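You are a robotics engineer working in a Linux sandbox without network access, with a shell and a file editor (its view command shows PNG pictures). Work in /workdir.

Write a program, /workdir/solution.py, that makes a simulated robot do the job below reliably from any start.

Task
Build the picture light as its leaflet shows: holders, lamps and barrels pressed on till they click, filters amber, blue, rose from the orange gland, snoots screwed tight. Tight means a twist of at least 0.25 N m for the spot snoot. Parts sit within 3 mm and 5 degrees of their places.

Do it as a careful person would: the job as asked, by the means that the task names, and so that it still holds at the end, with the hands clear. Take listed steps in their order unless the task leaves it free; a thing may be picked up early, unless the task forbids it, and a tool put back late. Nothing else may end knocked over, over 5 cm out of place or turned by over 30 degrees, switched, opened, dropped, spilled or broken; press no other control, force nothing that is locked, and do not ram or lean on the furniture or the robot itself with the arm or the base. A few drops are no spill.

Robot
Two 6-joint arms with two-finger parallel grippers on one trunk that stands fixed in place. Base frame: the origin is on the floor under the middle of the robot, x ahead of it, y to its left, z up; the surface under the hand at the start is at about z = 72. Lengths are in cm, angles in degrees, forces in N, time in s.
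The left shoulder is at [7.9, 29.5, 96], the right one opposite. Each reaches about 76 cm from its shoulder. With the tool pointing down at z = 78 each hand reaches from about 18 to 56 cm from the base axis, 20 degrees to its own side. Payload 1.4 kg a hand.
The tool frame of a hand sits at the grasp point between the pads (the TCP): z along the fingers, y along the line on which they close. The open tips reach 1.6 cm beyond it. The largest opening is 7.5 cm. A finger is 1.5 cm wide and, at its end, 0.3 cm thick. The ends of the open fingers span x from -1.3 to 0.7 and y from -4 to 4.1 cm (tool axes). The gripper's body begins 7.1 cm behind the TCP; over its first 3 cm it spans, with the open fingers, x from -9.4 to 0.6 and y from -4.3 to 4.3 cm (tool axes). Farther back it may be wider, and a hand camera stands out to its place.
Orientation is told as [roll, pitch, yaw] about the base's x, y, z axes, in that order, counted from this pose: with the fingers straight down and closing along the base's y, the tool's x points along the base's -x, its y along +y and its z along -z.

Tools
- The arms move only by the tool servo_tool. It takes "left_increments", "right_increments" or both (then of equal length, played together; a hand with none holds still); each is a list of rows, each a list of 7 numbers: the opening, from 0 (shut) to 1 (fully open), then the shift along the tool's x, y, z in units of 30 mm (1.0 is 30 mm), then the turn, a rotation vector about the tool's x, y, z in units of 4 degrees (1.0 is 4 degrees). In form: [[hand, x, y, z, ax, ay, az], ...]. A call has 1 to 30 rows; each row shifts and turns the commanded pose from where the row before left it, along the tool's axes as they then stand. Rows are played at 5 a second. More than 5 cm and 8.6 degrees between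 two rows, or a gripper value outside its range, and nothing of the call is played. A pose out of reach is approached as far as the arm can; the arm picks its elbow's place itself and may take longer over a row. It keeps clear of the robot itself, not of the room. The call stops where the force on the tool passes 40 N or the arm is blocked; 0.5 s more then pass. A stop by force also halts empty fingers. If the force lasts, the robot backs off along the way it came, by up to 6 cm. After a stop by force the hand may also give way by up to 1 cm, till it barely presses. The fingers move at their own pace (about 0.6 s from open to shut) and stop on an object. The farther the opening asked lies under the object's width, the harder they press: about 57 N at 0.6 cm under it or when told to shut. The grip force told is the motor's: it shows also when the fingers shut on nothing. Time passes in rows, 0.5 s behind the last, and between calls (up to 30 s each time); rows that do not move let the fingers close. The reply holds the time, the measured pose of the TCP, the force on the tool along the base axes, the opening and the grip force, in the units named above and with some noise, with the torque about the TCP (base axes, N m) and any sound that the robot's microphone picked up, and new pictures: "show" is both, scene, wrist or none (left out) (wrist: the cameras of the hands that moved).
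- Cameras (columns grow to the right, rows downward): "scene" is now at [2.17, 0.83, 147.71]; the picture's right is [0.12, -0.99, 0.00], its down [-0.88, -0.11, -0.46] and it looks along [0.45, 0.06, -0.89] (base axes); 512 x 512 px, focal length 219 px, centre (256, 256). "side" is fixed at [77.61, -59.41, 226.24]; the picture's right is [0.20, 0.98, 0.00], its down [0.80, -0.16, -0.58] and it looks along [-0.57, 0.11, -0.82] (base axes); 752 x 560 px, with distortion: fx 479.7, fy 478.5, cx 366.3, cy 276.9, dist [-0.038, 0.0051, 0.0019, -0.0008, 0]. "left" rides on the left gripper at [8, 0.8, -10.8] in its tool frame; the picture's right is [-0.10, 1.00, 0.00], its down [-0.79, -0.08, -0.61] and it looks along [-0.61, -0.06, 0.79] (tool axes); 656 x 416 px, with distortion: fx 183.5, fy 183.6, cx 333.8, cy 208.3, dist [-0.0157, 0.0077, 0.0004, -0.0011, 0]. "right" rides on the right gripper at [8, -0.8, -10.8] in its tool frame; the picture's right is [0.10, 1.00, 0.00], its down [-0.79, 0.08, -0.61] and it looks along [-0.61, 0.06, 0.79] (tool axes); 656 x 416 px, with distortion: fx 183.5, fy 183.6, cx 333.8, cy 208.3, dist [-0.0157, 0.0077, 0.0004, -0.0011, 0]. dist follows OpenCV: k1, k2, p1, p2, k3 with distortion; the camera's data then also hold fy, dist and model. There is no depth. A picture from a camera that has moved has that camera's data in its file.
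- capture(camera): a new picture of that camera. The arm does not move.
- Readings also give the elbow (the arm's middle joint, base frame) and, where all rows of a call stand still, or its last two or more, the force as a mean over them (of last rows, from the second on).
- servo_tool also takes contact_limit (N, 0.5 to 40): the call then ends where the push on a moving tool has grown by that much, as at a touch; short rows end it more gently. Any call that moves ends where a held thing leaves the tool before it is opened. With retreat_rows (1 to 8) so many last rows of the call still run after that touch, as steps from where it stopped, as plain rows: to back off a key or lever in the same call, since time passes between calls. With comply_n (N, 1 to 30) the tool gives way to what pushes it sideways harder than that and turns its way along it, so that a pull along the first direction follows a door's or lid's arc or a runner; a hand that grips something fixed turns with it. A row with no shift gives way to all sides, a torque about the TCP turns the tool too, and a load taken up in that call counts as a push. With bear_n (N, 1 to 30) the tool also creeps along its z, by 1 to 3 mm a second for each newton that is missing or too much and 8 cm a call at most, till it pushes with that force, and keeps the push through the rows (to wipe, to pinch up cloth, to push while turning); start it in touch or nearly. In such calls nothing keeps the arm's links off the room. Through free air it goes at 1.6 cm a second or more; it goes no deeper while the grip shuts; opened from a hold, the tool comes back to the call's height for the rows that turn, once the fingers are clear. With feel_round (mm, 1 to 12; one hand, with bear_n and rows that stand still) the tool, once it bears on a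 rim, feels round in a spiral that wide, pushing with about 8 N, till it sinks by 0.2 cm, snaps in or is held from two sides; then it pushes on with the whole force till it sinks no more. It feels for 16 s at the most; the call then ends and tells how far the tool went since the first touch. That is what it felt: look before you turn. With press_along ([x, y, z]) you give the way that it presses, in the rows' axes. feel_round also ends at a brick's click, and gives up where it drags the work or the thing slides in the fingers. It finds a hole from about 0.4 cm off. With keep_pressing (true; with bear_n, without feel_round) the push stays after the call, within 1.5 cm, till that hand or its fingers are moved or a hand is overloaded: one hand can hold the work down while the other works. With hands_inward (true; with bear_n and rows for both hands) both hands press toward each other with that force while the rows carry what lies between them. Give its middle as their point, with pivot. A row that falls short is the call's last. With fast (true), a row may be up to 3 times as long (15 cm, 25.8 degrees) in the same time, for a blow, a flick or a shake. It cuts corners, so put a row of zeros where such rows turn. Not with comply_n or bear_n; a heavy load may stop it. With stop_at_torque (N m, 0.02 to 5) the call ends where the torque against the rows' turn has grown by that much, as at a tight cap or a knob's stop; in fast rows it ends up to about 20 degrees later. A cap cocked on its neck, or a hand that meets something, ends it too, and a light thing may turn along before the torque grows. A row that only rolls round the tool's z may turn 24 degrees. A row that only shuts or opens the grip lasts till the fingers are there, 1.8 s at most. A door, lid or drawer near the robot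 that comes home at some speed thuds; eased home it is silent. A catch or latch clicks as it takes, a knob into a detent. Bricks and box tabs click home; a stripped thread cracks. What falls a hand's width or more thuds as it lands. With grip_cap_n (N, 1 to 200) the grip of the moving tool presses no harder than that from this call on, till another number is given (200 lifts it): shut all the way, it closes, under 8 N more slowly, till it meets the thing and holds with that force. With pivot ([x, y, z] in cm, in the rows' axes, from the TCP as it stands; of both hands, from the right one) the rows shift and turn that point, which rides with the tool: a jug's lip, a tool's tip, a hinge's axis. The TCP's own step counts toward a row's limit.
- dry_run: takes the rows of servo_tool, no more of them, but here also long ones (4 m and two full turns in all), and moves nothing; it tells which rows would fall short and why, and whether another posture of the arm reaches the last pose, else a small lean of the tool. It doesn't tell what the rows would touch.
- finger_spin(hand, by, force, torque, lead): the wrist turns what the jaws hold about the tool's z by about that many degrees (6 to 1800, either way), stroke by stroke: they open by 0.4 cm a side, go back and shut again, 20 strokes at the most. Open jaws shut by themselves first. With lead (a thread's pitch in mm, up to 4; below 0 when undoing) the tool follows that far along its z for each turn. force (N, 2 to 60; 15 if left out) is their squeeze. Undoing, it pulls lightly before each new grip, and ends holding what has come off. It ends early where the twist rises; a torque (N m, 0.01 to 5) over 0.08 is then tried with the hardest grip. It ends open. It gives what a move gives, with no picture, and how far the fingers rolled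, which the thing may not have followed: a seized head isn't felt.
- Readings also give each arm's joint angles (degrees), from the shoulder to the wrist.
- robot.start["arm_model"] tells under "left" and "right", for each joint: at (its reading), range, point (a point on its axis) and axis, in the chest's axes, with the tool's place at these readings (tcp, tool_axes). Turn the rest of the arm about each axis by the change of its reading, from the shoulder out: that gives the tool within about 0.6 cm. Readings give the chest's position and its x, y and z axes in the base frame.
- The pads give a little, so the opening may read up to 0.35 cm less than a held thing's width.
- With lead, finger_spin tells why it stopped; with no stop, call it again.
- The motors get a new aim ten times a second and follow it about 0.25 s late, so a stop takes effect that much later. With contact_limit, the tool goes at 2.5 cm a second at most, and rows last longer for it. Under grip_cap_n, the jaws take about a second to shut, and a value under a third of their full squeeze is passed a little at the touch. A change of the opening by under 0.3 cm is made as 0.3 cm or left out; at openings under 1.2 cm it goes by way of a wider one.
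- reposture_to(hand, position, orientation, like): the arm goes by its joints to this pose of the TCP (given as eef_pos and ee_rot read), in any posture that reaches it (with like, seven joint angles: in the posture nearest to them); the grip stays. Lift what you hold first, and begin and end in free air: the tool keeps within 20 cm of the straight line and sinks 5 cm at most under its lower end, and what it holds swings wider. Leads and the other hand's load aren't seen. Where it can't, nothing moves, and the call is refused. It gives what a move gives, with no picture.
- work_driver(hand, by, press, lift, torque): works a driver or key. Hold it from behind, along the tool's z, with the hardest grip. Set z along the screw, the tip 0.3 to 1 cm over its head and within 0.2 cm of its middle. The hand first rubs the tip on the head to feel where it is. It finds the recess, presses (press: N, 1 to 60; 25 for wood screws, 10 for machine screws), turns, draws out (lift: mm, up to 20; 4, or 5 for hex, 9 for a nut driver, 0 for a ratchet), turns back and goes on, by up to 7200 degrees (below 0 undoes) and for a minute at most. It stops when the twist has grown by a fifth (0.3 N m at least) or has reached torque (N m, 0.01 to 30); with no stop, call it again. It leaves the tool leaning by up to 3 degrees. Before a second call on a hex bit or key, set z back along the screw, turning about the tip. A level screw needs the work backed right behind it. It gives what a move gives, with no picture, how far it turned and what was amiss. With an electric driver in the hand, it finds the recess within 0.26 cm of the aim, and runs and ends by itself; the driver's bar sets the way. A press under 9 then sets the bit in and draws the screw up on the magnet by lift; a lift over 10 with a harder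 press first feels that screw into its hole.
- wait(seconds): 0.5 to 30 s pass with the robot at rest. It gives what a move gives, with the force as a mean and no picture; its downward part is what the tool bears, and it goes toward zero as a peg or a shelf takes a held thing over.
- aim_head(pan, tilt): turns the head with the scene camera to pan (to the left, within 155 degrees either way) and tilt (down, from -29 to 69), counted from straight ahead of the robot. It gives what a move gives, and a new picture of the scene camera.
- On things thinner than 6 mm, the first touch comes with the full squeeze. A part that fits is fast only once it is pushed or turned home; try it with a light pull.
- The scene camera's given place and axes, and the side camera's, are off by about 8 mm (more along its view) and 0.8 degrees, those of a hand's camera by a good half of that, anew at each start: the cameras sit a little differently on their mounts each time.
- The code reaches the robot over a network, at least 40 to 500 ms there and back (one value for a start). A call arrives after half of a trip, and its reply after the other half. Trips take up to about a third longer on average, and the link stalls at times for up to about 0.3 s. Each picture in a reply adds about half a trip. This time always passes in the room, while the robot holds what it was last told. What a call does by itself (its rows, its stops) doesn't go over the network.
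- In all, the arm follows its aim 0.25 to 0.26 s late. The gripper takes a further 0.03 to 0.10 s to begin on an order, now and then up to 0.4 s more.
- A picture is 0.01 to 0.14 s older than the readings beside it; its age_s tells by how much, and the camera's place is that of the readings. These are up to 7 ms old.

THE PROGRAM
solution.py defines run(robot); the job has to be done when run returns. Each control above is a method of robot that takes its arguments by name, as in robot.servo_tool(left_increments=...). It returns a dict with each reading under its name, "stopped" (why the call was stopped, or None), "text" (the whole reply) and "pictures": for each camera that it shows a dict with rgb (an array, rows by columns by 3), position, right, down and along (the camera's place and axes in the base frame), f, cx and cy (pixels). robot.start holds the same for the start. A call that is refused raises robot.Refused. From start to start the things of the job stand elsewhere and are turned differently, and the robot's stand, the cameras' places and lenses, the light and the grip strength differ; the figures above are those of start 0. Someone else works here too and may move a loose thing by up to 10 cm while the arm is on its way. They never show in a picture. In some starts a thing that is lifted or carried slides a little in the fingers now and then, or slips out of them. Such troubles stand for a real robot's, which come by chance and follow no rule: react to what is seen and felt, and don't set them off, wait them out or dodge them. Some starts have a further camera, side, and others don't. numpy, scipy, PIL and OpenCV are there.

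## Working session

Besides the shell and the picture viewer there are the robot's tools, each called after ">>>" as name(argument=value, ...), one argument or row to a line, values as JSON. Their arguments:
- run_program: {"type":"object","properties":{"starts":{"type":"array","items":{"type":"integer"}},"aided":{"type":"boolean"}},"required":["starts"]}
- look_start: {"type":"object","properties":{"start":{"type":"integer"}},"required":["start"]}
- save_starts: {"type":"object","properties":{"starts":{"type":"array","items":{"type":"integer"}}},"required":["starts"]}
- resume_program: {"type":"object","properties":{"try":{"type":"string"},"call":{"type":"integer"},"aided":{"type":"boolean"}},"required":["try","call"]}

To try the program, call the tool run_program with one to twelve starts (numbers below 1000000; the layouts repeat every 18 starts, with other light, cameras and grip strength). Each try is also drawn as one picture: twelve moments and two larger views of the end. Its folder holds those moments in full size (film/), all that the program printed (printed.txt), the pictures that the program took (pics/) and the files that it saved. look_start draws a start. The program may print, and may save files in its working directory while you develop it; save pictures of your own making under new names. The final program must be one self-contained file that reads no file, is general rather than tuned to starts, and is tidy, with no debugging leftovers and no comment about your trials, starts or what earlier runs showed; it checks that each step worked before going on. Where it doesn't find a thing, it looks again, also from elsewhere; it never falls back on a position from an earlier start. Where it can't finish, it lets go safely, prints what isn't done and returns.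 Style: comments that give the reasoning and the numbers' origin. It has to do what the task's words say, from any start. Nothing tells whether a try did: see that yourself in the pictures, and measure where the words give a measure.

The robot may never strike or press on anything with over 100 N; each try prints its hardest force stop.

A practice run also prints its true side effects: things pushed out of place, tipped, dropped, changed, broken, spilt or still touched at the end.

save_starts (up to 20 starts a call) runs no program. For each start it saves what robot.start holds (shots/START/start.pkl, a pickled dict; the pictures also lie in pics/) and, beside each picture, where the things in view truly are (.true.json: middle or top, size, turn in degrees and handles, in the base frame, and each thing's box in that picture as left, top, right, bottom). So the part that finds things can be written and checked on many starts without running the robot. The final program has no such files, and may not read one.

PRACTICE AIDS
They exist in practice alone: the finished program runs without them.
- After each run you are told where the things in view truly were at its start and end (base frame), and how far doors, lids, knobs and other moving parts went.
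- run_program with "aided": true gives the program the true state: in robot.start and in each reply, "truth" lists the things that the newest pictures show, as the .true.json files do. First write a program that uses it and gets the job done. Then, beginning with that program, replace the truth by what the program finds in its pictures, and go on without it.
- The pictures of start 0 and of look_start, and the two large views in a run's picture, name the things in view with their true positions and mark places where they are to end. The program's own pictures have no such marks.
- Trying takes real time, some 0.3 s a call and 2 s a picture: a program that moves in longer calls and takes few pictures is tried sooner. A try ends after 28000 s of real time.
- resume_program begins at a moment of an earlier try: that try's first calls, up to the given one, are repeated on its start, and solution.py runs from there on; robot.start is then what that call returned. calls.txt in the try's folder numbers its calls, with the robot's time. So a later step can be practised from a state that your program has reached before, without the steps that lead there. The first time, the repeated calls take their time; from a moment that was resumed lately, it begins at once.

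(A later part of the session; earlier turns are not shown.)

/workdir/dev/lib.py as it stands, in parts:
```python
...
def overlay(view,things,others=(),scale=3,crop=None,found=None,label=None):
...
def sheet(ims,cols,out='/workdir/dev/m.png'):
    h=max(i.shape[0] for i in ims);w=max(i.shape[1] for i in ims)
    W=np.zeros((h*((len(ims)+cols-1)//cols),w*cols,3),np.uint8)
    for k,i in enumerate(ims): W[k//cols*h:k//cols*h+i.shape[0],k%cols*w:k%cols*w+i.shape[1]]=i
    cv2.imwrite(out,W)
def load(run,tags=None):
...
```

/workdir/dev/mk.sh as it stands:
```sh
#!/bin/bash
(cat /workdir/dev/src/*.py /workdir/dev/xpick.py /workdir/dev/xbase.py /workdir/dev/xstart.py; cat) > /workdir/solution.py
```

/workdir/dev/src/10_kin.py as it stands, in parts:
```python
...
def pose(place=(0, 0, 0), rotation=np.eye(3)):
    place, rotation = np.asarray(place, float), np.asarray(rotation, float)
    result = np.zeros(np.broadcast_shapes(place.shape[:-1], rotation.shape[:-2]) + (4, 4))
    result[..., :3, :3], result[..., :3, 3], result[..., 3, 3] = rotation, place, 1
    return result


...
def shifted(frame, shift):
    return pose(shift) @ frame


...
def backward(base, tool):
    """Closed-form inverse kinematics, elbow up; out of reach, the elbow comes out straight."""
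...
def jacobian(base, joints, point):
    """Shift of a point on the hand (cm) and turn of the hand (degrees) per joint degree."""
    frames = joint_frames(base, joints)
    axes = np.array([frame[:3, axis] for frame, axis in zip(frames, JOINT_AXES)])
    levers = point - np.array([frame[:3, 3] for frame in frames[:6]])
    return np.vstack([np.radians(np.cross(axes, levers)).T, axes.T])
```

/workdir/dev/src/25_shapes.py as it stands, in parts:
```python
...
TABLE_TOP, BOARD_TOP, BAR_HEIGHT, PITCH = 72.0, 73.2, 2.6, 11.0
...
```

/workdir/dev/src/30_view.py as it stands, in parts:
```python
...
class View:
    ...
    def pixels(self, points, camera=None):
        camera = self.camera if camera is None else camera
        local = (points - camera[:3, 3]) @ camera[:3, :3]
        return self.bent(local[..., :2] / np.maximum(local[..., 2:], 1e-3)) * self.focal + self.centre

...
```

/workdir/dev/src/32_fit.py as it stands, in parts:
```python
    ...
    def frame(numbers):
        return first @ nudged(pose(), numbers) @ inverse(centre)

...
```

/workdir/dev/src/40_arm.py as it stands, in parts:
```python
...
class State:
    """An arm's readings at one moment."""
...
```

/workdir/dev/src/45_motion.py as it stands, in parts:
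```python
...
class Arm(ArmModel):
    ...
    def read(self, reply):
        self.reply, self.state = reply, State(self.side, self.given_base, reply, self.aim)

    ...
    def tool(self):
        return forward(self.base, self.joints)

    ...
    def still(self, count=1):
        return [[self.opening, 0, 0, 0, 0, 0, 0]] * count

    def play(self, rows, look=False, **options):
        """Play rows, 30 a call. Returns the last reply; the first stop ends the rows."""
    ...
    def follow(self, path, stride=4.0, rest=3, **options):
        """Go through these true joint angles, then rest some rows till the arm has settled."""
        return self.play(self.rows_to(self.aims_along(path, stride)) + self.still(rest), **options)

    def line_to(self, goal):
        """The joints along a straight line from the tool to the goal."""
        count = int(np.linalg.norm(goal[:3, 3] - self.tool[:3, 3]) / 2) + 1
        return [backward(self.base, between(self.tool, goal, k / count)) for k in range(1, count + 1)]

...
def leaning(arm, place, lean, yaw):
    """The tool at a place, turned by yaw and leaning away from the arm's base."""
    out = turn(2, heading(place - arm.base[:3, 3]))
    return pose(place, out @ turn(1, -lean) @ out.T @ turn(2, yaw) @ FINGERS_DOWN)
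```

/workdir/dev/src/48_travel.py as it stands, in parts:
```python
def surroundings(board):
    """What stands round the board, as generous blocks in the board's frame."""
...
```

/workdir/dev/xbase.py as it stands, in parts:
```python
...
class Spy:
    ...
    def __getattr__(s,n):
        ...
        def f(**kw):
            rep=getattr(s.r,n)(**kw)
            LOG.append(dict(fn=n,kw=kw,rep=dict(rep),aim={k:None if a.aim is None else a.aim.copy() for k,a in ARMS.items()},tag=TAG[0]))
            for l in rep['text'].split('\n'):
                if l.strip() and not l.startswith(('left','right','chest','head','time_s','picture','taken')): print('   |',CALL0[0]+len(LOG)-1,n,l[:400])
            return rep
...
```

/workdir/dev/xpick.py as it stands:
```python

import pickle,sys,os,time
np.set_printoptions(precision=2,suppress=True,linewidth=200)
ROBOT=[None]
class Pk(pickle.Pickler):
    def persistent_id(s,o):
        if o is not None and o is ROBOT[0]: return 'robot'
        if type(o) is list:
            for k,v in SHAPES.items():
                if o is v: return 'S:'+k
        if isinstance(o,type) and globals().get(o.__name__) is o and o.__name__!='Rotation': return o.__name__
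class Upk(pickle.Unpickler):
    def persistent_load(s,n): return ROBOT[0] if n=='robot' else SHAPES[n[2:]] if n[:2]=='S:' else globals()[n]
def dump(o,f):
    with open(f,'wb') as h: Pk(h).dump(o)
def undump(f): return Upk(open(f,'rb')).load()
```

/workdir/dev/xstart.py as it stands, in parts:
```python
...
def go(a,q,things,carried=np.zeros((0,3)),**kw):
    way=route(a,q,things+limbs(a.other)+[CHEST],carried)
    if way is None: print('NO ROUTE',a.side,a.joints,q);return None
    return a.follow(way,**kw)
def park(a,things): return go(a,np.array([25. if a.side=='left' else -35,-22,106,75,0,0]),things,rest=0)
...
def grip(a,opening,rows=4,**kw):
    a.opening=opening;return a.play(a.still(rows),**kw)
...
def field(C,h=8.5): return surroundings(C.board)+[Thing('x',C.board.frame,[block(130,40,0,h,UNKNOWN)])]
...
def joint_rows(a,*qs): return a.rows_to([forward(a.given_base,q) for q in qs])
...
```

```bash
cd /workdir; cat runs/023*/out.txt | cut -c1-200 | tr -s ' '| head -120
```

```text
take err [ 0.06 0.13 0.04 0.02 0.12 -0.39] width 3.36 55.9
grip [-0.03 0.03 0.04 5.04 -1.37 0.25] 0.8333333333333334 [1. 1. 0.89]
sight 0.86 [0.99 0.99 0.78] [ 0.05 -0.06 0.52 0.5 -0.27 -0.35]
lamp land [ 0.1 -0. ] end [-1.6 1.6 -0.6] Fz 4.16 ([35.5, -5.8, 82.1], 3)
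lamp land [1.6 0.5] end [-0.1 2.2 -0.7] Fz 3.23 ([35.6, -5.9, 82.1], 4)
lamp land [0. 0.8] end [-1.2 2.3 -1. ] Fz 3.82 ([35.6, -5.8, 82.1], 3)
lamp land [-1. 0.2] end [-1.6 -0.5 -3. ] Fz 2.55 ([35.4, -5.9, 81.9], 4)
sight 0.88 [1. 0.99 0.77] [-0.02 -0.15 0.6 2.18 -2.48 -0.3 ]
straight t 329.7 stopped None F [-4.19 5.19 3.47] T [-0.1 -0.09 -0.02] w 3.38 rel [-0.01 -0.2 0.23 0.6 -0.3 -0.18]
([35.4, -6.1, 81.6], 4)
bear 10 t 331.6 stopped None F [-3.3 3.09 7.6 ] T [ 0.1 -0.04 0.01] w 3.38 rel [ 0.02 -0.21 0.15 0.71 -0.19 -0.59]
 | 184 servo_tool heard: snap
bear 15 t 333.4 stopped None F [-3.64 2.41 12.61] T [ 0.09 -0.07 0.11] w 3.38 rel [ 0.05 -0.12 0.06 1.03 -0.07 -0.89]
seen [ 0. -0.07 0.34 1.87 0.56 -1.09] ([35.5, -6.0, 81.5], 3)
CHECKPOINT lamp call 189
take err [ 0.16 -0.04 0.06 0.1 0.13 0.23] width 4.9 57.3
grip [ 0.11 -0.01 -0.07 -1.33 -0.57 0. ] 0.832258064516129 [0.98 0.62 0.47 0.84]
sight 0.88 [0.99 0.71 0. 0.8 ] [-0.05 0.04 0.11 1.19 0.4 0.89]
barrel land [-0.2 0.1] end [-0.1 1.1 -0.4] Fz 4.01 ([35.2, -5.9, 83.2], 3)
barrel land [0.3 0.1] end [-0.8 0.3 0.2] Fz 3.75 ([35.2, -6.0, 83.2], 3)
barrel land [-0.4 -0.3] end [-0.6 -0.2 -0.2] Fz 3.64 ([35.2, -6.0, 83.2], 3)
barrel land [-0.4 -0. ] end [-0.5 0.3 -0.3] Fz 3.41 ([35.3, -6.0, 83.2], 3)
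barrel land [-0.3 -0.5] end [-0.5 -0.2 -0.1] Fz 3.42 ([35.3, -6.0, 83.2], 3)
barrel land [0.2 0. ] end [-0.9 0.1 0.3] Fz 4.06 ([35.3, -6.0, 83.2], 3)
barrel land [-0.8 -0.2] end [-1. 0. -0.] Fz 3.12 ([35.3, -6.0, 83.2], 3)
barrel land [-0.5 1.1] end [-1. 1.3 -0.2] Fz 3.71 ([35.2, -5.9, 83.2], 3)
barrel land [-0.2 0.5] end [-0.3 0.7 -0.3] Fz 3.21 ([35.2, -5.9, 83.2], 3)
barrel land [-0.6 0.8] end [-1.3 0.6 0.1] Fz 3.65 ([35.2, -6.0, 83.2], 3)
barrel land [ 0.3 -0.6] end [-1. -0.1 -0.3] Fz 3.16 ([35.3, -6.0, 83.2], 3)
barrel land [ 2.7 -0.3] end [ 1. -0.5 -2.6] Fz 2.51 ([35.4, -5.9, 82.9], 3)
sight 0.89 [0.99 0.69 0. 0.8 ] [-0.02 0.21 0.7 -2.41 -2.55 0.74]
straight t 417.5 stopped None F [1.02 2.1 6.31] T [-0.13 0.09 -0.08] w 4.9 rel [ 0.05 0.27 0.49 0.03 -0.11 0.61]
([35.3, -6.1, 82.8], 1)
bear 10 t 419.3 stopped None F [0.36 1.52 8.94] T [-0.07 0.11 -0.1 ] w 4.9 rel [0.04 0.28 0.45 0.32 0.22 0.68]
bear 15 t 421.1 stopped None F [-1.56 0.35 13.42] T [-0.1 0.19 -0.06] w 4.9 rel [0.02 0.31 0.33 0.37 0.36 0.94]
bear 20 t 423.0 stopped None F [-3.24 -0.8 18.43] T [-0.1 0.18 -0.09] w 4.9 rel [0.03 0.34 0.24 0.57 0.43 1.15]
bear 25 t 424.8 stopped None F [-4.63 -2.41 22.41] T [-0.19 0.23 -0.12] w 4.9 rel [-0.07 0.59 0.07 1.23 0.9 1. ]
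bear 30 t 426.7 stopped None F [-6.38 -4.06 26.65] T [ 0.02 0.2 -0.18] w 4.9 rel [-0.15 1. -0.44 1.99 1.4 0.72]
seen [-0.3 1.16 -0.17 -0.29 2. 0.99] ([35.8, -5.9, 82.3], 7)
CHECKPOINT barrel call 246
take err [ 0.21 -0.19 -0.88 0.19 0.82 0.17] width 0.0 39.5
grip [ 0.1 -0.14 0. 1.63 -0.31 0. ] 0.30120481927710846 [1. 0.65 0.5 0.33 0.86]
sight 0.32 [1. 0.54 0.35 0.21 0.81] [-0.24 0.2 0.66 0.43 0.76 0.15]
rose land [0. 0.6] end [-2.3 1.1 -5.1] Fz 1.3 ([45.9, 1.7, 73.9], 0)
sight 0.5 [1. 0.51 0. 0.17 0.8 ] [ 0.11 -0.19 -0.01 2.54 2.66 0.15]
straight t 461.7 stopped None F [-2.56 -2.49 0.9 ] T [-0.02 0.05 0.05] w 0.0 rel [ 0.06 -0.03 -1.35 0.33 0.37 0.18]
([45.9, 1.7, 73.9], 0)
bear 4 t 463.6 stopped None F [-1.49 -1.61 4.86] T [-0.06 0.07 0.02] w 0.0 rel [ 0.08 -0.01 -1.41 0.33 0.37 0.06]
bear 8 t 465.4 stopped None F [-1.25 -0.83 8.46] T [-0.09 0.16 0.04] w 0.0 rel [ 0.13 0.04 -1.43 0.4 0.44 0.04]
seen [ 0.08 0.02 -1.32 0.45 0.66 0.05] ([45.9, 1.7, 73.9], 0)
 | 267 servo_tool heard: pop
CHECKPOINT rose call 267
take err [ 0.17 0.11 0.04 -0.21 0.28 -0.38] width 5.54 56.7
grip [ 0.24 0.27 -0.16 -0.35 -0.03 0. ] 0.9722222222222222 [0. 0.05 0. 0.06 0.04 0.62]
sight 0.97 [0.04 0.03 0. 0.2 0.1 0.61] [ 0.25 0.05 0.49 0.9 -0.65 -0.34]
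snoot land [-0.1 0.3] end [-1.1 0.2 -4.5] Fz 0.72 ([35.1, -5.9, 87.0], 4)
sight 1.0 [0.01 0. 0. 0. 0. 0.63] [-0.25 0.04 1.57 -2.06 4.06 -0.19]
straight t 504.7 stopped None F [ 2.58 -4.14 -0.48] T [ 0.06 -0.05 0.02] w 5.54 rel [-0.27 -0.02 -0.92 -0.04 0.67 -0.12]
([34.9, -5.8, 84.4], 1)
CHECKPOINT on call 281
turn t 506.7 stopped None F [-1.23 1.09 1.28] T [0.07 0.02 0.07] w 5.54 rel [ -0.13 0.38 -1.48 1.17 -0.17 -24.47]
[([35.0, -6.1, 84.0], 4.0, 1)]
turn t 518.2 stopped None F [-0.72 0.29 1.72] T [0.08 0. 0.07] w 0.0 rel [ 0.06 0.23 -3.62 1.97 0.14 -23.74]
[([35.2, -6.1, 75.0], 4.0, 0)]
turn t 529.6 stopped None F [-0.3 -0.57 1.2 ] T [0.06 0.02 0.04] w 0.0 rel [ 0.17 0.37 -5.64 3.1 0.3 -22.92]
[([35.2, -6.1, 75.0], 4.0, 0)]
turn t 541.1 stopped None F [-0.12 -0.79 1.29] T [0.07 0.05 0.07] w 0.0 rel [ 0.19 0.29 -7.83 3.7 0.29 -22.46]
[([35.2, -6.1, 75.0], 4.0, 0)]
turn t 557.2 stopped None F [ 0.28 -2.09 0.54] T [0.07 0.03 0.03] w 0.0 rel [ 0.09 0.41 -9.99 4.9 1.07 -21.86]
[([34.4, -5.4, 75.0], 55.0, 0)]
turn t 573.1 stopped None F [ 0.02 -1.29 1.82] T [0.07 0. 0.04] w 0.0 rel [ 0.34 0.44 -10.67 6.48 0.6 -20.95]
[([34.2, -5.7, 75.0], 103.0, 0)]
 | 314 servo_tool stops so far: 1, the hardest at 40 N
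 | 314 servo_tool stopped in row 1 (left hand): the force on the tool passed its limit at 40 N (the readings are from after the stop); the commanded pose is now the measured one
 | 315 servo_tool stops so far: 1, the hardest at 40 N
 | 316 servo_tool stops so far: 1, the hardest at 40 N
 | 317 reposture_to stops so far: 1, the hardest at 40 N
 | 318 servo_tool stops so far: 1, the hardest at 40 N
turn t 583.6 stopped None F [-0.23 -2.07 5.32] T [0.22 0.2 0.07] w 0.0 rel [ 0.51 1.51 -10.53 12.24 -1.04 -19.71]
[([34.9, -5.8, 75.0], 138.0, 0)]
 | 319 reposture_to stops so far: 1, the hardest at 40 N
 | 320 servo_tool stops so far: 2, the hardest at 51 N
 | 320 servo_tool stopped in row 1 (left hand): the force on the tool passed its limit at 51 N (the readings are from after the stop); the commanded pose is now the measured one
 | 321 servo_tool stops so far: 2, the hardest at 51 N
 | 322 servo_tool stops so far: 2, the hardest at 51 N
 | 323 reposture_to stops so far: 2, the hardest at 51 N
 | 324 servo_tool stops so far: 2, the hardest at 51 N
turn t 594.4 stopped None F [-1.16 -0.73 3.82] T [0.05 0.03 0.06] w 0.0 rel [ 0.06 0.55 -10.66 13.88 -1.33 -19.23]
[]
 | 325 reposture_to stops so far: 2, the hardest at 51 N
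 | 326 servo_tool stops so far: 2, the hardest at 51 N
 | 327 servo_tool stops so far: 2, the hardest at 51 N
 | 328 servo_tool stops so far: 2, the hardest at 51 N
 | 329 reposture_to stops so far: 2, the hardest at 51 N
 | 330 servo_tool stops so far: 2, the hardest at 51 N
turn t 605.6 stopped None F [-1.43 -0.69 4.15] T [0.1 0.06 0.02] w 0.0 rel [ 0.5 0.34 -10.62 17.61 -1.71 -17.19]
[]
 | 331 reposture_to stops so far: 2, the hardest at 51 N
 | 332 servo_tool stops so far: 2, the hardest at 51 N
 | 333 servo_tool stops so far: 2, the hardest at 51 N
 | 334 servo_tool stops so far: 2, the hardest at 51 N
 | 335 reposture_to stops so far: 2, the hardest at 51 N
 | 336 servo_tool stops so far: 2, the hardest at 51 N
turn t 617.0 stopped None F [-2.14 -1.23 4.2 ] T [0.05 0.02 0.07] w 0.0 rel [ 0.26 0.29 -10.59 21.19 -1.82 -14.45]
[]
 | 337 reposture_to stops so far: 2, the hardest at 51 N
 | 338 servo_tool stops so far: 2, the hardest at 51 N
 | 339 servo_tool stops so far: 2, the hardest at 51 N
 | 340 servo_tool stops so far: 2, the hardest at 51 N
 | 341 reposture_to stops so far: 2, the hardest at 51 N
 | 342 servo_tool stops so far: 2, the hardest at 51 N
turn t 629.3 stopped None F [-2.07 -1.01 4.1 ] T [0.06 0.02 0.06] w 0.0 rel [ 0.17 0.29 -10.49 24.81 -1.07 -11.46]
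[]
 | 343 reposture_to stops so far: 2, the hardest at 51 N
 | 344 servo_tool stops so far: 2, the hardest at 51 N
 | 345 servo_tool stops so far: 2, the hardest at 51 N
 | 346 servo_tool stops so far: 2, the hardest at 51 N
 | 347 reposture_to stops so far: 2, the hardest at 51 N
 | 348 servo_tool stops so far: 2, the hardest at 51 N
turn t 644.0 stopped None F [ 0.33 -1.91 1.46] T [0.02 0.05 0.07] w 0.0 rel [ 0.6 0.59 -10.56 29.19 -4.45 -9.71]
```

```bash
cd /workdir; cat > dev/t20.py <<'E'
exec(open('/workdir/dev/lib.py').read())
A=load('/workdir/runs/012_start0',())[1]
for side in A:
  a=A[side];TT=[];LL=[]
  for run in ('020','022'):
    log=pickle.load(open(f'/workdir/runs/{run}_start0/log.pkl','rb'));ok=True
    for e in log[1:]:
        r=e['rep']
        if 'left_eef_pos' not in r or side+'_increments' not in e['kw'] or 'bear_n' in e['kw']: continue
        s=State(side,a.given_base,r,e['aim'][side]);J=jacobian(a.given_base,s.joints,s.read[:3,3])
        tau=np.degrees(J[:3]).T@s.force/100+J[3:].T@s.torque;TT.append(tau);LL.append(s.lag)
  TT=np.array(TT);LL=np.array(LL)
  for k in range(6):
    m=np.abs(LL[:,k])<4;p=np.polyfit(LL[m,k],TT[m,k],1);print(side,k,'Nm/deg %.3f off %.2f  Nm/rad %.1f'%(p[0],p[1],np.degrees(p[0])),'res %.3f'%np.std(TT[m,k]-np.polyval(p,LL[m,k])),'lag sd %.2f'%LL[m,k].std(),m.sum())
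log=pickle.load(open(f'/workdir/runs/022_start0/log.pkl','rb'));print([k for k in log[-3]['rep']]);print(log[-3]['rep']['text'][:900])
E
python3 dev/t20.py
```

```text
left 0 Nm/deg -0.210 off -0.01  Nm/rad -12.0 res 0.138 lag sd 0.14 130
left 1 Nm/deg -0.353 off 0.04  Nm/rad -20.2 res 0.355 lag sd 1.03 130
left 2 Nm/deg -0.938 off 0.18  Nm/rad -53.7 res 0.436 lag sd 0.32 130
left 3 Nm/deg -0.100 off 0.17  Nm/rad -5.7 res 0.443 lag sd 0.63 130
left 4 Nm/deg -0.025 off 0.00  Nm/rad -1.4 res 0.072 lag sd 0.41 130
left 5 Nm/deg -0.070 off -0.01  Nm/rad -4.0 res 0.073 lag sd 0.25 130
right 0 Nm/deg -0.131 off -0.06  Nm/rad -7.5 res 0.134 lag sd 0.10 299
right 1 Nm/deg -0.430 off -0.05  Nm/rad -24.6 res 0.452 lag sd 0.97 297
right 2 Nm/deg -1.047 off 0.04  Nm/rad -60.0 res 0.403 lag sd 0.38 299
right 3 Nm/deg -0.053 off 0.06  Nm/rad -3.1 res 0.427 lag sd 0.58 298
right 4 Nm/deg -0.048 off -0.03  Nm/rad -2.7 res 0.066 lag sd 0.37 299
right 5 Nm/deg -0.091 off 0.01  Nm/rad -5.2 res 0.040 lag sd 0.18 299
['stopped', 'text', 'time_s', 'left_eef_pos', 'left_ee_rot', 'left_contact_force', 'left_mean force', 'left_torque', 'left_width', 'left_grip_force', 'left_joint angles', 'left_elbow', 'right_eef_pos', 'right_ee_rot', 'right_contact_force', 'right_mean force', 'right_torque', 'right_width', 'right_grip_force', 'right_joint angles', 'right_elbow', "right joints allow a turn about the tool's z of", 'chest position', 'chest axes', 'head pan, tilt', 'truth', 'pictures']
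time_s: 804.0
left_eef_pos: [23.44, 38.24, 104.63]
left_ee_rot: [-0.3, -20.1, 24.9]
left_contact_force: [0.2, 0.6, -0.3]
left_mean force: [0.15, 0.02, 0.08]
left_torque: [-0.01, 0.01, 0.0]
left_width: 7.5
left_grip_force: 0.0
left_joint angles: [-25.6, -23.5, 0.0, 107.6, 75.9, 89.5, -0.7]
left_elbow: [-1.71, 26.3, 120.2]
right_eef_pos: [34.84, -5.86, 84.23]
right_ee_rot: [-5.8, -9.9, 25.4]
right_contact_force: [-1.3, -0.4, 19.7]
right_mean force: [-0.94, -0.51, 17.74]
right_torque: [-0.05, 0.08, -0.08]
right_width: 4.85
right_grip_force: 54.0
right_joint angles: [41.7, 30.5, 0.0, 97.0, 44.7, 98.3, 16.3]
right_elbow: [17.5, -19.73, 118.79]
right joints allow a turn about the tool's z of: [100.0, -140.0]
chest position: [-0.01, 0.0, 96.03]
chest axes: [[1.0, 0.0, 0.0003], [0.0, 1.0, 0.0], [-0.0003, 0.0, 1.0]]
head pan, tilt: [7.0, 62.8]
```

```bash
cd /workdir; cat >> dev/xstart.py <<'E'
KP=np.radians([80,80,80,10,10,10.])
def wrench_lag(a,point,force,torque=np.zeros(3),q=None):
    J=jacobian(a.base,a.joints if q is None else q,point);return (np.degrees(J[:3]).T@force/100+J[3:].T@torque)/KP
E
dev/mk.sh <<'E'
RESUME='012_start0/cal'
def main(robot,L,R,S):
    C=S[0];D=[];rng=np.random.default_rng(0)
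    for a,p,lean,yaw in [(R,(30,-32),10,0),(R,(33,-12),30,40),(L,(38,28),25,-40)]:
        grip(a,0);T=leaning(a,np.r_[p,BOARD_TOP+1.7],lean,yaw);go(a,backward(a.base,shifted(T,[0,0,9])),surroundings(C.board));a.follow(a.line_to(T),stride=1.)
        tip=(a.tool@pose([0,0,1.6]))[:3,3]
        for F in (5,10,15,20,25,25,25,30,33,20,10,0):
            f=np.r_[rng.normal(0,.1,2),-1]*F;q=a.state.joints;old=backward(a.given_base,a.aim);new=q+wrench_lag(a,tip,f)
            r=a.play(joint_rows(a,*[old+s*(new-old) for s in (.33,.66,1)])+a.still(4));s=a.state;J=jacobian(a.given_base,s.joints,s.read[:3,3])
            tau=np.degrees(J[:3]).T@s.force/100+J[3:].T@s.torque;D.append((tau,s.lag));print(f,s.force,s.torque,'moved',s.joints-q)
            if r['stopped']: break
        a.follow(a.line_to(shifted(a.tool,[0,0,9])));park(a,field(C))
    T,Lg=np.array(D).transpose(1,0,2)
    for k in range(6): p=np.polyfit(Lg[:,k],T[:,k],1);print(k,np.degrees(p[0]),p[1],np.std(T[:,k]-np.polyval(p,Lg[:,k])),Lg[:,k].std())
E
```

```text
(no output)
```

>>> resume_program(
  try="012_start0",
  call=28,
)

```text
start 0: the program ran to its end; ended at 187 s after 48 calls; force stops 2, the hardest at 40 N; side effects: light barrel1 on the floor; picture: runs/024_start0/film.png
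truly, at the start (base frame, cm): ceiling bar middle [34.9, 5.8, 74.5], turned -89.0 degrees; amber filter middle [19.8, 2.1, 73.9], turned -14.0 degrees; blue filter middle [21.2, -6.7, 73.9], turned 89.0 degrees; rose filter middle [45.9, 1.7, 73.9], turned -91.0 degrees; lamp holder middle [22.2, -23.4, 76.2], turned -104.0 degrees; spot lamp middle [47.1, 29.6, 75.0], turned 62.0 degrees; spot barrel middle [18.5, -14.5, 75.7], turned 82.0 degrees; spot snoot middle [19.5, 43.2, 75.0], turned 11.0 degrees; lamp holder middle [45.6, -9.6, 76.2], turned -64.0 degrees; spot lamp middle [25.7, 22.6, 75.0], turned 7.0 degrees; spot barrel middle [35.8, -20.1, 75.7], turned 172.0 degrees; spot snoot middle [46.1, 18.2, 75.0], turned 43.0 degrees; lamp holder middle [40.8, -38.0, 73.9], turned 178.0 degrees; spot lamp middle [21.7, 16.5, 75.0], turned 169.0 degrees; spot barrel middle [46.1, -23.7, 75.7], turned -113.0 degrees; spot snoot middle [36.0, 36.7, 75.0], turned 105.0 degrees
truly, at the end (base frame, cm): ceiling bar middle [34.9, 5.8, 74.5], turned -89.0 degrees; amber filter middle [19.8, 2.1, 73.9], turned -14.0 degrees; blue filter middle [21.2, -6.7, 73.9], turned 89.0 degrees; rose filter middle [45.9, 1.7, 73.9], turned -91.0 degrees; lamp holder middle [16.3, -21.5, 74.5], turned -86.0 degrees; spot lamp middle [47.1, 29.6, 75.0], turned 62.0 degrees; spot barrel middle [18.5, -14.5, 75.7], turned 81.0 degrees; spot snoot middle [19.5, 43.2, 75.0], turned 11.0 degrees; lamp holder middle [45.6, -9.6, 76.2], turned -64.0 degrees; spot lamp middle [25.7, 22.6, 75.0], turned 7.0 degrees; spot barrel middle [-22.9, -109.6, 2.5], turned 129.0 degrees; spot snoot middle [46.1, 18.2, 75.0], turned 43.0 degrees; lamp holder middle [40.8, -38.0, 73.9], turned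 178.0 degrees; spot lamp middle [21.7, 16.5, 75.0], turned 169.0 degrees; spot barrel middle [46.0, -23.7, 75.7], turned -113.0 degrees; spot snoot middle [36.0, 36.6, 75.0], turned 105.0 degrees
```

```bash
cd /workdir; cat runs/024*/out.txt | cut -c1-200 | tr -s ' '| head -60
```

```text
 | 31 servo_tool stops so far: 1, the hardest at 40 N
 | 31 servo_tool stopped in row 11 (right hand): the force on the tool passed its limit at 40 N (the readings are from after the stop); the commanded pose is now the measured one
 | 32 servo_tool stops so far: 1, the hardest at 40 N
[ 0.06 -0.07 -5. ] [-0.79 -0.12 2.26] [-0.04 -0.01 0. ] moved [-0.05 0.06 -0. 0.05 -0.02 -0.05]
 | 33 servo_tool stops so far: 1, the hardest at 40 N
[ 0.64 0.1 -10. ] [-0.41 -0.92 6.29] [0.05 0.07 0.04] moved [ 0.18 0.03 0.03 -0.06 0. 0.02]
 | 34 servo_tool stops so far: 1, the hardest at 40 N
[ -0.8 0.54 -15. ] [ 1.16 -1.67 13.06] [0.1 0.01 0.08] moved [-0.04 0. 0.03 0.09 0.19 0.04]
 | 35 servo_tool stops so far: 1, the hardest at 40 N
[ 2.61 1.89 -20. ] [-1.43 -2.32 16.04] [ 0.01 0.12 -0.02] moved [ 0.06 0. 0.05 -0.35 0.03 -0.06]
 | 36 servo_tool stops so far: 1, the hardest at 40 N
[ -1.76 -3.16 -25. ] [-1.4 -0.7 17.5] [0.06 0.11 0. ] moved [-0.03 0.01 -0.01 0.1 -0.02 -0.07]
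 | 37 servo_tool stops so far: 1, the hardest at 40 N
[ -1.56 0.1 -25. ] [-0.49 -4.65 19.94] [0.06 0.07 0.04] moved [ 0.09 -0.02 0.05 -0.12 0.1 -0.09]
 | 38 servo_tool stops so far: 1, the hardest at 40 N
[ -5.81 -0.55 -25. ] [-0.2 -5.1 19.2] [0.07 0.07 0.03] moved [0. 0. 0. 0. 0. 0.]
 | 39 servo_tool stops so far: 1, the hardest at 40 N
[ -3.74 -2.2 -30. ] [-3.05 -3.56 21.42] [0.07 0.11 0.02] moved [-0.05 0.07 -0.06 -0.02 -0.09 0.05]
 | 40 servo_tool stops so far: 1, the hardest at 40 N
[ -1.8 -1.04 -33. ] [-5.51 -4.02 25.07] [0.04 0.06 0.04] moved [-0.03 -0.01 0.04 -0.23 0.03 0.03]
 | 41 servo_tool stops so far: 1, the hardest at 40 N
[ 0.82 2.09 -20. ] [-5.46 -4.34 14.29] [-0.12 0.21 0.06] moved [-0.07 -0.17 -0.1 -1.1 1.89 -0.56]
 | 42 servo_tool stops so far: 1, the hardest at 40 N
[ -0.13 1.37 -10. ] [-0.13 -0.52 -1.76] [-0.05 0.05 0.03] moved [ 0.43 -0.18 -0.17 -9.72 6.31 -1.62]
 | 43 servo_tool stops so far: 1, the hardest at 40 N
[-0. 0. -0.] [-0.26 0.01 -2.04] [-0.07 0.07 0.03] moved [ -0.11 -1.89 -0.22 -10.39 4.03 -2.22]
 | 44 servo_tool stops so far: 1, the hardest at 40 N
 | 45 servo_tool stops so far: 1, the hardest at 40 N
 | 46 servo_tool stops so far: 1, the hardest at 40 N
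 | 47 servo_tool stops so far: 1, the hardest at 40 N
 | 48 servo_tool stops so far: 1, the hardest at 40 N
 | 49 servo_tool stops so far: 1, the hardest at 40 N
[ 0.45 0.05 -5. ] [ 0.62 1.12 -2.2 ] [0.02 0.11 0.03] moved [-1.88 -1.59 -0.02 -5.28 -0.54 3.72]
 | 50 servo_tool stops so far: 1, the hardest at 40 N
[ -0.74 -0.92 -10. ] [ 2.17 1.96 -0.93] [0.06 0.09 0.01] moved [-2. -0.05 0.62 -0.3 -0.61 3.57]
 | 51 servo_tool stops so far: 1, the hardest at 40 N
[ -0.69 0.33 -15. ] [0.32 0.75 1.29] [0.07 0. 0. ] moved [-1.57 0.08 1.3 1.55 -0.69 3.79]
 | 52 servo_tool stops so far: 1, the hardest at 40 N
[ -2.02 -0.42 -20. ] [-0.1 2.05 2.97] [ 0. 0.09 -0.07] moved [-1.77 2.18 1.98 6.68 -1.26 5.4 ]
 | 53 servo_tool stops so far: 1, the hardest at 40 N
[ -0.4 1.35 -25. ] [-1.25 4.61 12.77] [ 0.05 0.15 -0.11] moved [-0.75 0.79 -0.09 1.93 -1.98 6.82]
 | 54 servo_tool stops so far: 1, the hardest at 40 N
[ 0.54 0.89 -25. ] [-1.13 4.26 12.05] [ 0.03 0.16 -0.12] moved [-1.11 0.86 -0.22 2.09 -4.27 8.11]
 | 55 servo_tool stops so far: 1, the hardest at 40 N
[ -1.63 -0.32 -25. ] [ 2.61 5.74 10.02] [ 0.17 0.15 -0.05] moved [-1.75 1.34 -0.39 2.97 -6.17 11.69]
 | 56 servo_tool stops so far: 1, the hardest at 40 N
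[ 2.35 4.48 -30. ] [0.8 1.03 6.62] [ 0.17 0.18 -0.13] moved [-1.55 3.52 0.84 9.95 -8.45 12.68]
 | 57 servo_tool stops so far: 2, the hardest at 40 N
 | 57 servo_tool stopped in row 9 (right hand): the force on the tool passed its limit at 40 N (the readings are from after the stop); the commanded pose is now the measured one
[ -4.15 5. -33. ] [ 4.27 10.41 16.46] [-0.05 0.03 0.01] moved [ 0.32 3.27 -0.54 12.12 -5.62 18.88]
 | 58 servo_tool heard: thud, thud
 | 58 servo_tool stops so far: 2, the hardest at 40 N
 | 59 servo_tool stops so far: 2, the hardest at 40 N
 | 60 servo_tool stops so far: 2, the hardest at 40 N
 | 61 servo_tool stops so far: 2, the hardest at 40 N
 | 62 servo_tool stops so far: 2, the hardest at 40 N
 | 63 servo_tool stops so far: 2, the hardest at 40 N
[ 0.67 0.39 -5. ] [0.5 0.14 2.76] [0.01 0. 0.01] moved [ 0.1 0.03 0.1 -0. -0.04 -0.02]
 | 64 servo_tool stops so far: 2, the hardest at 40 N
[ 0.26 -0.31 -10. ] [1.66 0.05 6.13] [ 0.06 -0.02 0.01] moved [ 0.13 0.03 0.01 0.13 -0.23 0.07]
```

```bash
cd /workdir; sed -i "s/'picture','taken')/'picture','taken','stops so far')/" dev/xbase.py; grep -v 'stops so far' runs/024*/out.txt | tr -s ' '| tail -18|cut -c1-120;  cat > dev/t20.py <<'E'
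exec(open('/workdir/dev/lib.py').read())
A=load('/workdir/runs/012_start0',())[1]
log=pickle.load(open(f'/workdir/runs/024_start0/log.pkl','rb'));D=[]
for e in log[1:]:
    r=e['rep']
    for side,a in A.items():
        if side+'_increments' not in e['kw'] or len(e['kw'][side+'_increments'])>9 or r['stopped']: continue
        s=State(side,a.given_base,r,e['aim'][side]);J=jacobian(a.given_base,s.joints,s.read[:3,3])
        if s.force[2]>2: D.append((np.degrees(J[:3]).T@s.force/100+J[3:].T@s.torque,s.lag))
T,Lg=np.array(D).transpose(1,0,2)
for k in range(6):
    o=np.argsort(Lg[:,k])[::2];print(k,' '.join('%.1f:%.2f'%(l,-t) for l,t in zip(Lg[o,k],T[o,k])))
E
python3 dev/t20.py
```

```text
[ 0.67 0.39 -5. ] [0.5 0.14 2.76] [0.01 0. 0.01] moved [ 0.1 0.03 0.1 -0. -0.04 -0.02]
[ 0.26 -0.31 -10. ] [1.66 0.05 6.13] [ 0.06 -0.02 0.01] moved [ 0.13 0.03 0.01 0.13 -0.23 0.07]
[ 2.19 2.94 -15. ] [-0.36 -3.07 11.13] [0.01 0. 0.03] moved [ 0.11 0. 0.08 -0.07 0.35 -0.06]
[ 3.6 2.63 -20. ] [-1.96 -2.26 17.16] [-0.04 0.01 -0.03] moved [ 0. 0.05 -0. 0. -0.09 -0. ]
[ 0.89 -3.02 -25. ] [ 0.17 1.19 22.5 ] [ 0.11 -0.09 0.02] moved [-0.39 0.08 0.49 0.23 -0.5 0.11]
[ -0.01 1.64 -25. ] [ 1.13 -1.05 23.27] [-0.01 -0.14 0.02] moved [ 0.36 0.34 -0.06 0.28 0.23 -0.08]
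[ -3.22 0.99 -25. ] [ 4.17 -0.98 24.86] [ 0.04 -0.18 0.02] moved [ 0.02 0.22 0.06 0.13 -0.11 -0.07]
[ 1.29 2.09 -30. ] [-0.64 -2.41 27.62] [ 0.03 -0.25 0.05] moved [-0.03 0.02 -0.1 0.03 0.1 0.03]
[ -3.91 -2.18 -33. ] [ 0.8 -2.3 30.4] [ 0.06 -0.24 0.06] moved [ 0.05 0.05 0.11 -0.11 -0.1 -0.05]
[ -0.87 -2.34 -20. ] [-1.15 -0.96 20.42] [ 0.03 -0.02 0.06] moved [-0.27 -0.77 -0.29 -0.69 -0. -0.32]
[ 1.74 -0.5 -10. ] [-0.83 -0.36 4.21] [-0.06 0.04 0.03] moved [-0.08 -0.1 0.06 -2.17 0.36 -0.93]
[ 0. -0. -0.] [ 0.99 -0.09 -2.39] [-0.05 0.04 -0.02] moved [-0.05 -0.87 0.01 -3.77 2.01 -1.58]
0 34.27336909010488 -0.30480650426283584 0.7044912174928144 0.8540161867055804
1 -70.02977889815618 1.5641140518541499 1.4813218045422822 1.7656239220600962
2 -42.16104848007741 0.03613381529945965 1.2566355157582427 1.8529839427105756
3 -5.504909473226907 0.39315625628180817 0.6791917321026811 7.032605694618947
4 -5.828169250634971 -0.22621426691951252 0.4740312197936684 2.463576861812326
5 -0.9105831181361247 0.026802763152548703 0.16636495712285534 1.7780961005230538
0 -0.6:0.62 -0.4:0.88 -0.3:0.26 -0.2:1.15 -0.1:0.18 -0.0:0.10 0.0:0.28 0.1:0.27 0.3:0.59 0.5:0.68 0.6:0.76 1.3:-1.37 2.0:-0.62
1 0.7:0.33 1.4:1.18 2.1:2.12 2.7:3.01 3.2:1.87 3.7:4.58 4.1:3.31 4.7:3.99 5.1:6.93 5.2:5.65 5.6:3.79 5.8:3.77 6.3:7.88
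2 0.4:0.71 0.7:0.42 1.2:1.43 1.4:2.04 1.8:2.28 2.5:3.97 3.0:2.46 3.2:3.22 3.9:0.90 4.0:1.26 4.4:2.50 5.1:2.81 5.6:5.84
3 -3.9:-0.59 -0.5:-1.52 0.7:0.15 1.5:-0.62 1.8:-1.57 3.5:0.61 3.7:0.07 7.8:1.29 9.6:0.96 10.9:1.58 14.0:0.44 18.4:2.03 21.4:1.43
4 -8.0:-0.57 -5.5:-0.43 -2.7:-0.50 -2.6:0.31 -1.7:-0.26 -0.3:-0.23 -0.1:-0.03 -0.0:1.02 0.3:0.01 0.5:-0.21 0.8:0.98 1.0:1.00 2.2:0.45
5 -3.9:-0.17 -2.6:-0.04 -2.1:0.02 -0.3:-0.18 -0.1:-0.10 -0.1:-0.30 0.0:-0.01 0.2:0.04 0.3:-0.23 0.7:-0.08 1.4:0.20 1.7:0.10 1.8:0.29
```

```bash
cd /workdir
cat > dev/t20.py <<'E'
exec(open('/workdir/dev/lib.py').read())
S=undump('/workdir/runs/023_start0/seen.pk');print([v.held.kind for v in S])
ims=[]
for v in S[2:3]+S[7:10]:
    c=v.pixels(v.held.frame[:3,3][None])[0]
    ims.append(overlay(v,[v.held]+v.built,[],scale=4,crop=(c[0]-75,c[1]-75,c[0]+75,c[1]+70)))
sheet(ims,2)
E
python3 dev/t20.py
```

```text
['lamp', 'lamp', 'lamp', 'lamp', 'lamp', 'barrel', 'barrel', 'barrel', 'barrel', 'barrel', 'barrel', 'rose', 'rose', 'rose', 'rose', 'rose', 'snoot', 'snoot', 'snoot', 'snoot']
```

View /workdir/dev/m.png

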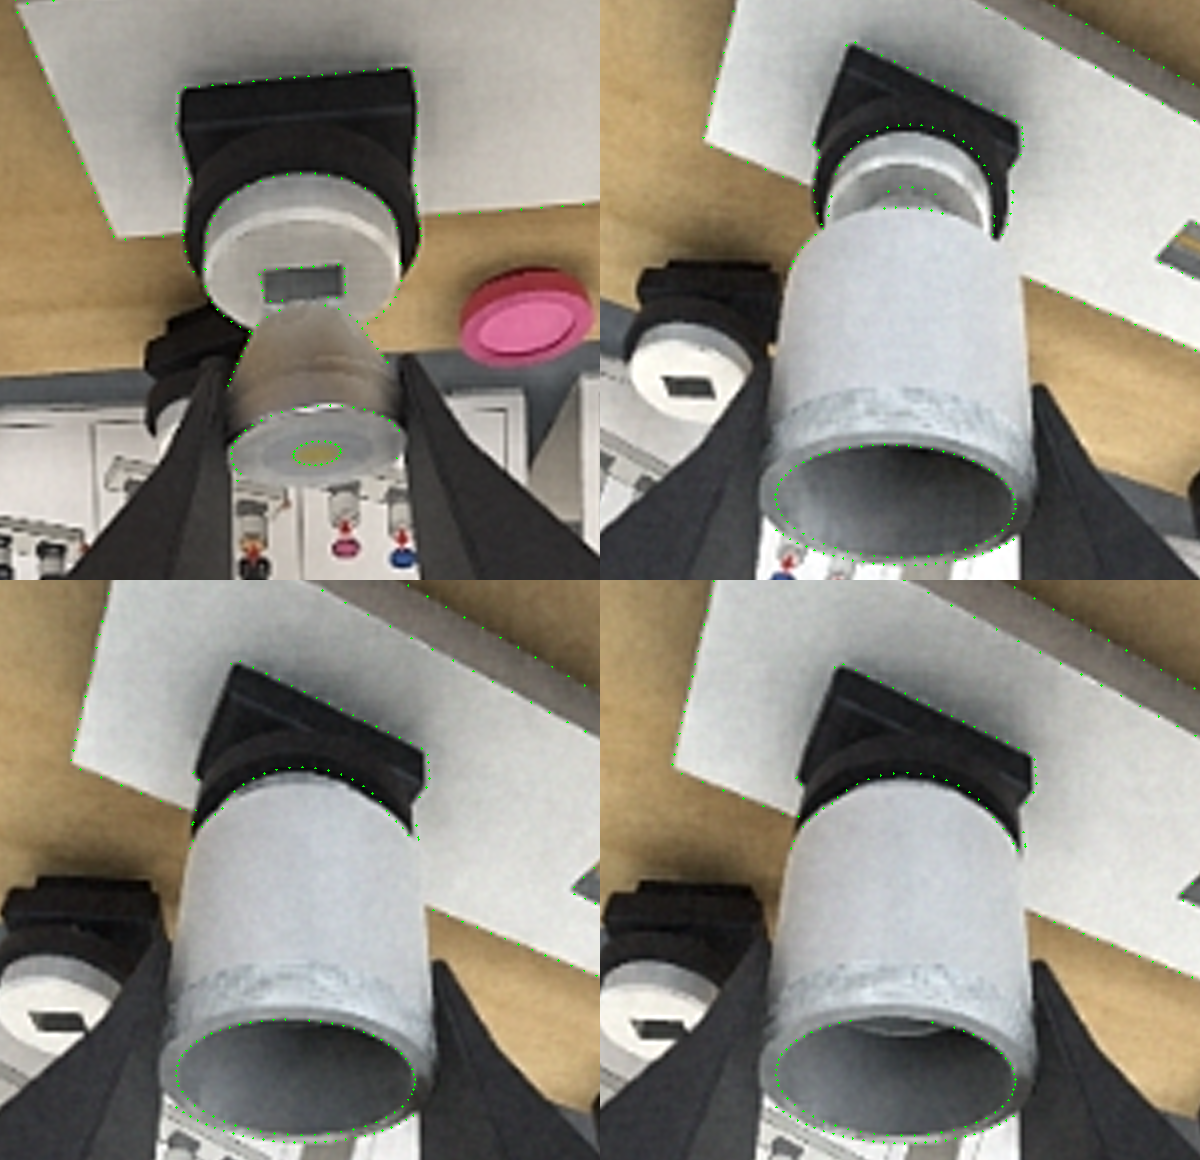

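```bash
cd /workdir; cat > dev/hist.py <<'E'
import pickle,sys,numpy as np
run=sys.argv[1];x,y=map(float,sys.argv[2:4]);lo,hi=map(int,sys.argv[4:6])
log=pickle.load(open(f'/workdir/runs/{run}/log.pkl','rb'));last=None
for i,e in list(enumerate(log))[lo:hi]:
    r=e['rep']
    s=' '.join(f"{t['name'].split()[1][:3]}{tuple(t['centre'])}y{t['yaw']:.0f}t{t.get('tilt')}" for t in r.get('truth',[]) if t['name']=='ceiling bar' or (np.hypot(t['centre'][0]-x,t['centre'][1]-y)<1.2 and 'holder' in t['name']))
    if s and s!=last: print(i,r.get('time_s'),s,'snap' if 'snap' in r['text'] else '');last=s
E
python3 dev/hist.py 023_start0 35.2 -6 0 100; python3 dev/hist.py 022_start0 35.2 -6 100 260 | head -30
```

```text
0 267.9 bar(34.9, 5.8, 74.5)y-89t0 hol(35.2, -6.1, 77.7)y-89t1 
22 312.1 bar(34.9, 5.8, 74.5)y-89t0 hol(35.2, -6.1, 77.6)y-89t1 
31 326.6 bar(34.9, 5.8, 74.5)y-89t0 hol(35.2, -6.1, 77.7)y-89t1 
34 329.7 bar(34.9, 5.8, 74.5)y-89t0 hol(35.2, -6.1, 77.6)y-89t1 
35 331.6 bar(34.9, 5.8, 74.5)y-89t0 hol(35.2, -6.1, 77.7)y-89t2 
37 334.3 bar(34.9, 5.8, 74.5)y-89t0 hol(35.3, -6.1, 77.7)y-89t3 
50 359.9 bar(34.9, 5.8, 74.5)y-89t0 hol(35.3, -6.1, 77.7)y-89t2 
59 373.5 bar(34.9, 5.8, 74.5)y-89t0 hol(35.3, -6.1, 77.7)y-89t3 
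75 398.1 bar(34.9, 5.8, 74.5)y-89t0 hol(35.3, -6.1, 77.7)y-89t2 
76 400.2 bar(34.9, 5.8, 74.5)y-89t0 hol(35.3, -6.1, 77.7)y-89t3 
83 410.6 bar(34.9, 5.8, 74.5)y-89t0 hol(35.3, -6.1, 77.7)y-89t2 
90 421.1 bar(34.9, 5.8, 74.5)y-89t0 hol(35.3, -6.1, 77.7)y-89t3 
91 423.0 bar(34.9, 5.8, 74.5)y-89t0 hol(35.3, -6.0, 77.7)y-89t3 
92 424.8 bar(34.9, 5.8, 74.5)y-89t0 hol(35.3, -6.0, 77.7)y-88t3 
93 426.7 bar(34.9, 5.8, 74.5)y-89t0 hol(35.4, -6.0, 77.7)y-88t4 
96 429.5 bar(34.9, 5.8, 74.5)y-89t0 hol(35.4, -6.0, 77.7)y-88t3 
100 433.3 bar(34.9, 5.8, 74.5)y-89t0 hol(35.2, -6.1, 77.7)y-89t2 
108 445.3 bar(34.9, 5.8, 74.5)y-89t0 hol(35.3, -6.1, 77.7)y-89t2 
110 449.0 bar(34.9, 5.8, 74.5)y-89t0 hol(35.3, -6.0, 77.7)y-89t2 snap
124 475.6 bar(34.9, 5.8, 74.5)y-89t0 hol(35.3, -6.1, 77.7)y-89t2 
128 481.2 bar(34.9, 5.8, 74.5)y-89t0 hol(35.2, -6.1, 77.7)y-88t1 
129 482.4 bar(34.9, 5.8, 74.5)y-89t0 hol(35.2, -6.1, 77.7)y-88t2 
131 486.0 bar(34.9, 5.8, 74.5)y-89t0 hol(35.2, -6.1, 77.7)y-88t1 
136 494.1 bar(34.9, 5.8, 74.5)y-89t0 hol(35.2, -6.1, 77.7)y-88t0 
137 495.1 bar(34.9, 5.8, 74.5)y-89t0 hol(35.2, -6.0, 77.7)y-88t1 
138 497.2 bar(34.9, 5.8, 74.5)y-89t0 hol(35.2, -6.1, 77.7)y-88t0 
140 500.3 bar(34.9, 5.8, 74.5)y-89t0 hol(35.2, -6.1, 77.7)y-89t0 
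150 516.3 bar(34.9, 5.8, 74.5)y-89t0 hol(35.2, -6.1, 77.7)y-89t1 
151 517.3 bar(34.9, 5.8, 74.5)y-89t0 hol(35.1, -6.1, 77.7)y-89t1 
152 518.9 bar(34.9, 5.8, 74.5)y-89t0 hol(35.2, -6.1, 77.7)y-89t1 
163 535.7 bar(34.9, 5.8, 74.5)y-89t0 hol(35.1, -6.1, 77.7)y-89t1 
168 543.7 bar(34.9, 5.8, 74.5)y-89t0 hol(35.1, -6.0, 77.7)y-89t1 
171 548.5 bar(34.9, 5.8, 74.5)y-89t0 hol(35.1, -6.1, 77.7)y-88t1 
174 552.9 bar(34.9, 5.8, 74.5)y-89t0 hol(35.1, -6.0, 77.7)y-88t1 
175 554.9 bar(34.9, 5.8, 74.5)y-89t0 hol(35.1, -6.1, 77.7)y-88t1 
178 559.3 bar(34.9, 5.8, 74.5)y-89t0 hol(35.1, -6.0, 77.7)y-88t1 
180 563.0 bar(34.9, 5.8, 74.5)y-89t0 hol(35.1, -6.1, 77.7)y-88t1 
195 585.6 bar(34.9, 5.8, 74.5)y-89t0 hol(35.1, -6.0, 77.7)y-88t1 
196 586.7 bar(34.9, 5.8, 74.5)y-89t0 hol(35.1, -6.1, 77.7)y-88t1 
203 598.0 bar(34.9, 5.8, 74.5)y-89t0 hol(35.1, -6.0, 77.7)y-88t1 
205 601.6 bar(34.9, 5.8, 74.5)y-89t0 hol(35.1, -6.1, 77.7)y-88t1 
211 611.2 bar(34.9, 5.8, 74.5)y-89t0 hol(35.2, -6.1, 77.7)y-88t1 
216 619.2 bar(34.9, 5.8, 74.5)y-89t0 hol(35.1, -6.1, 77.7)y-88t1 
230 640.4 bar(34.9, 5.8, 74.5)y-89t0 hol(35.2, -6.1, 77.7)y-88t1 
235 648.4 bar(34.9, 5.8, 74.5)y-89t0 hol(35.2, -6.0, 77.6)y-88t1 
236 649.5 bar(34.9, 5.8, 74.5)y-89t0 hol(35.2, -6.0, 77.7)y-88t1 
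```

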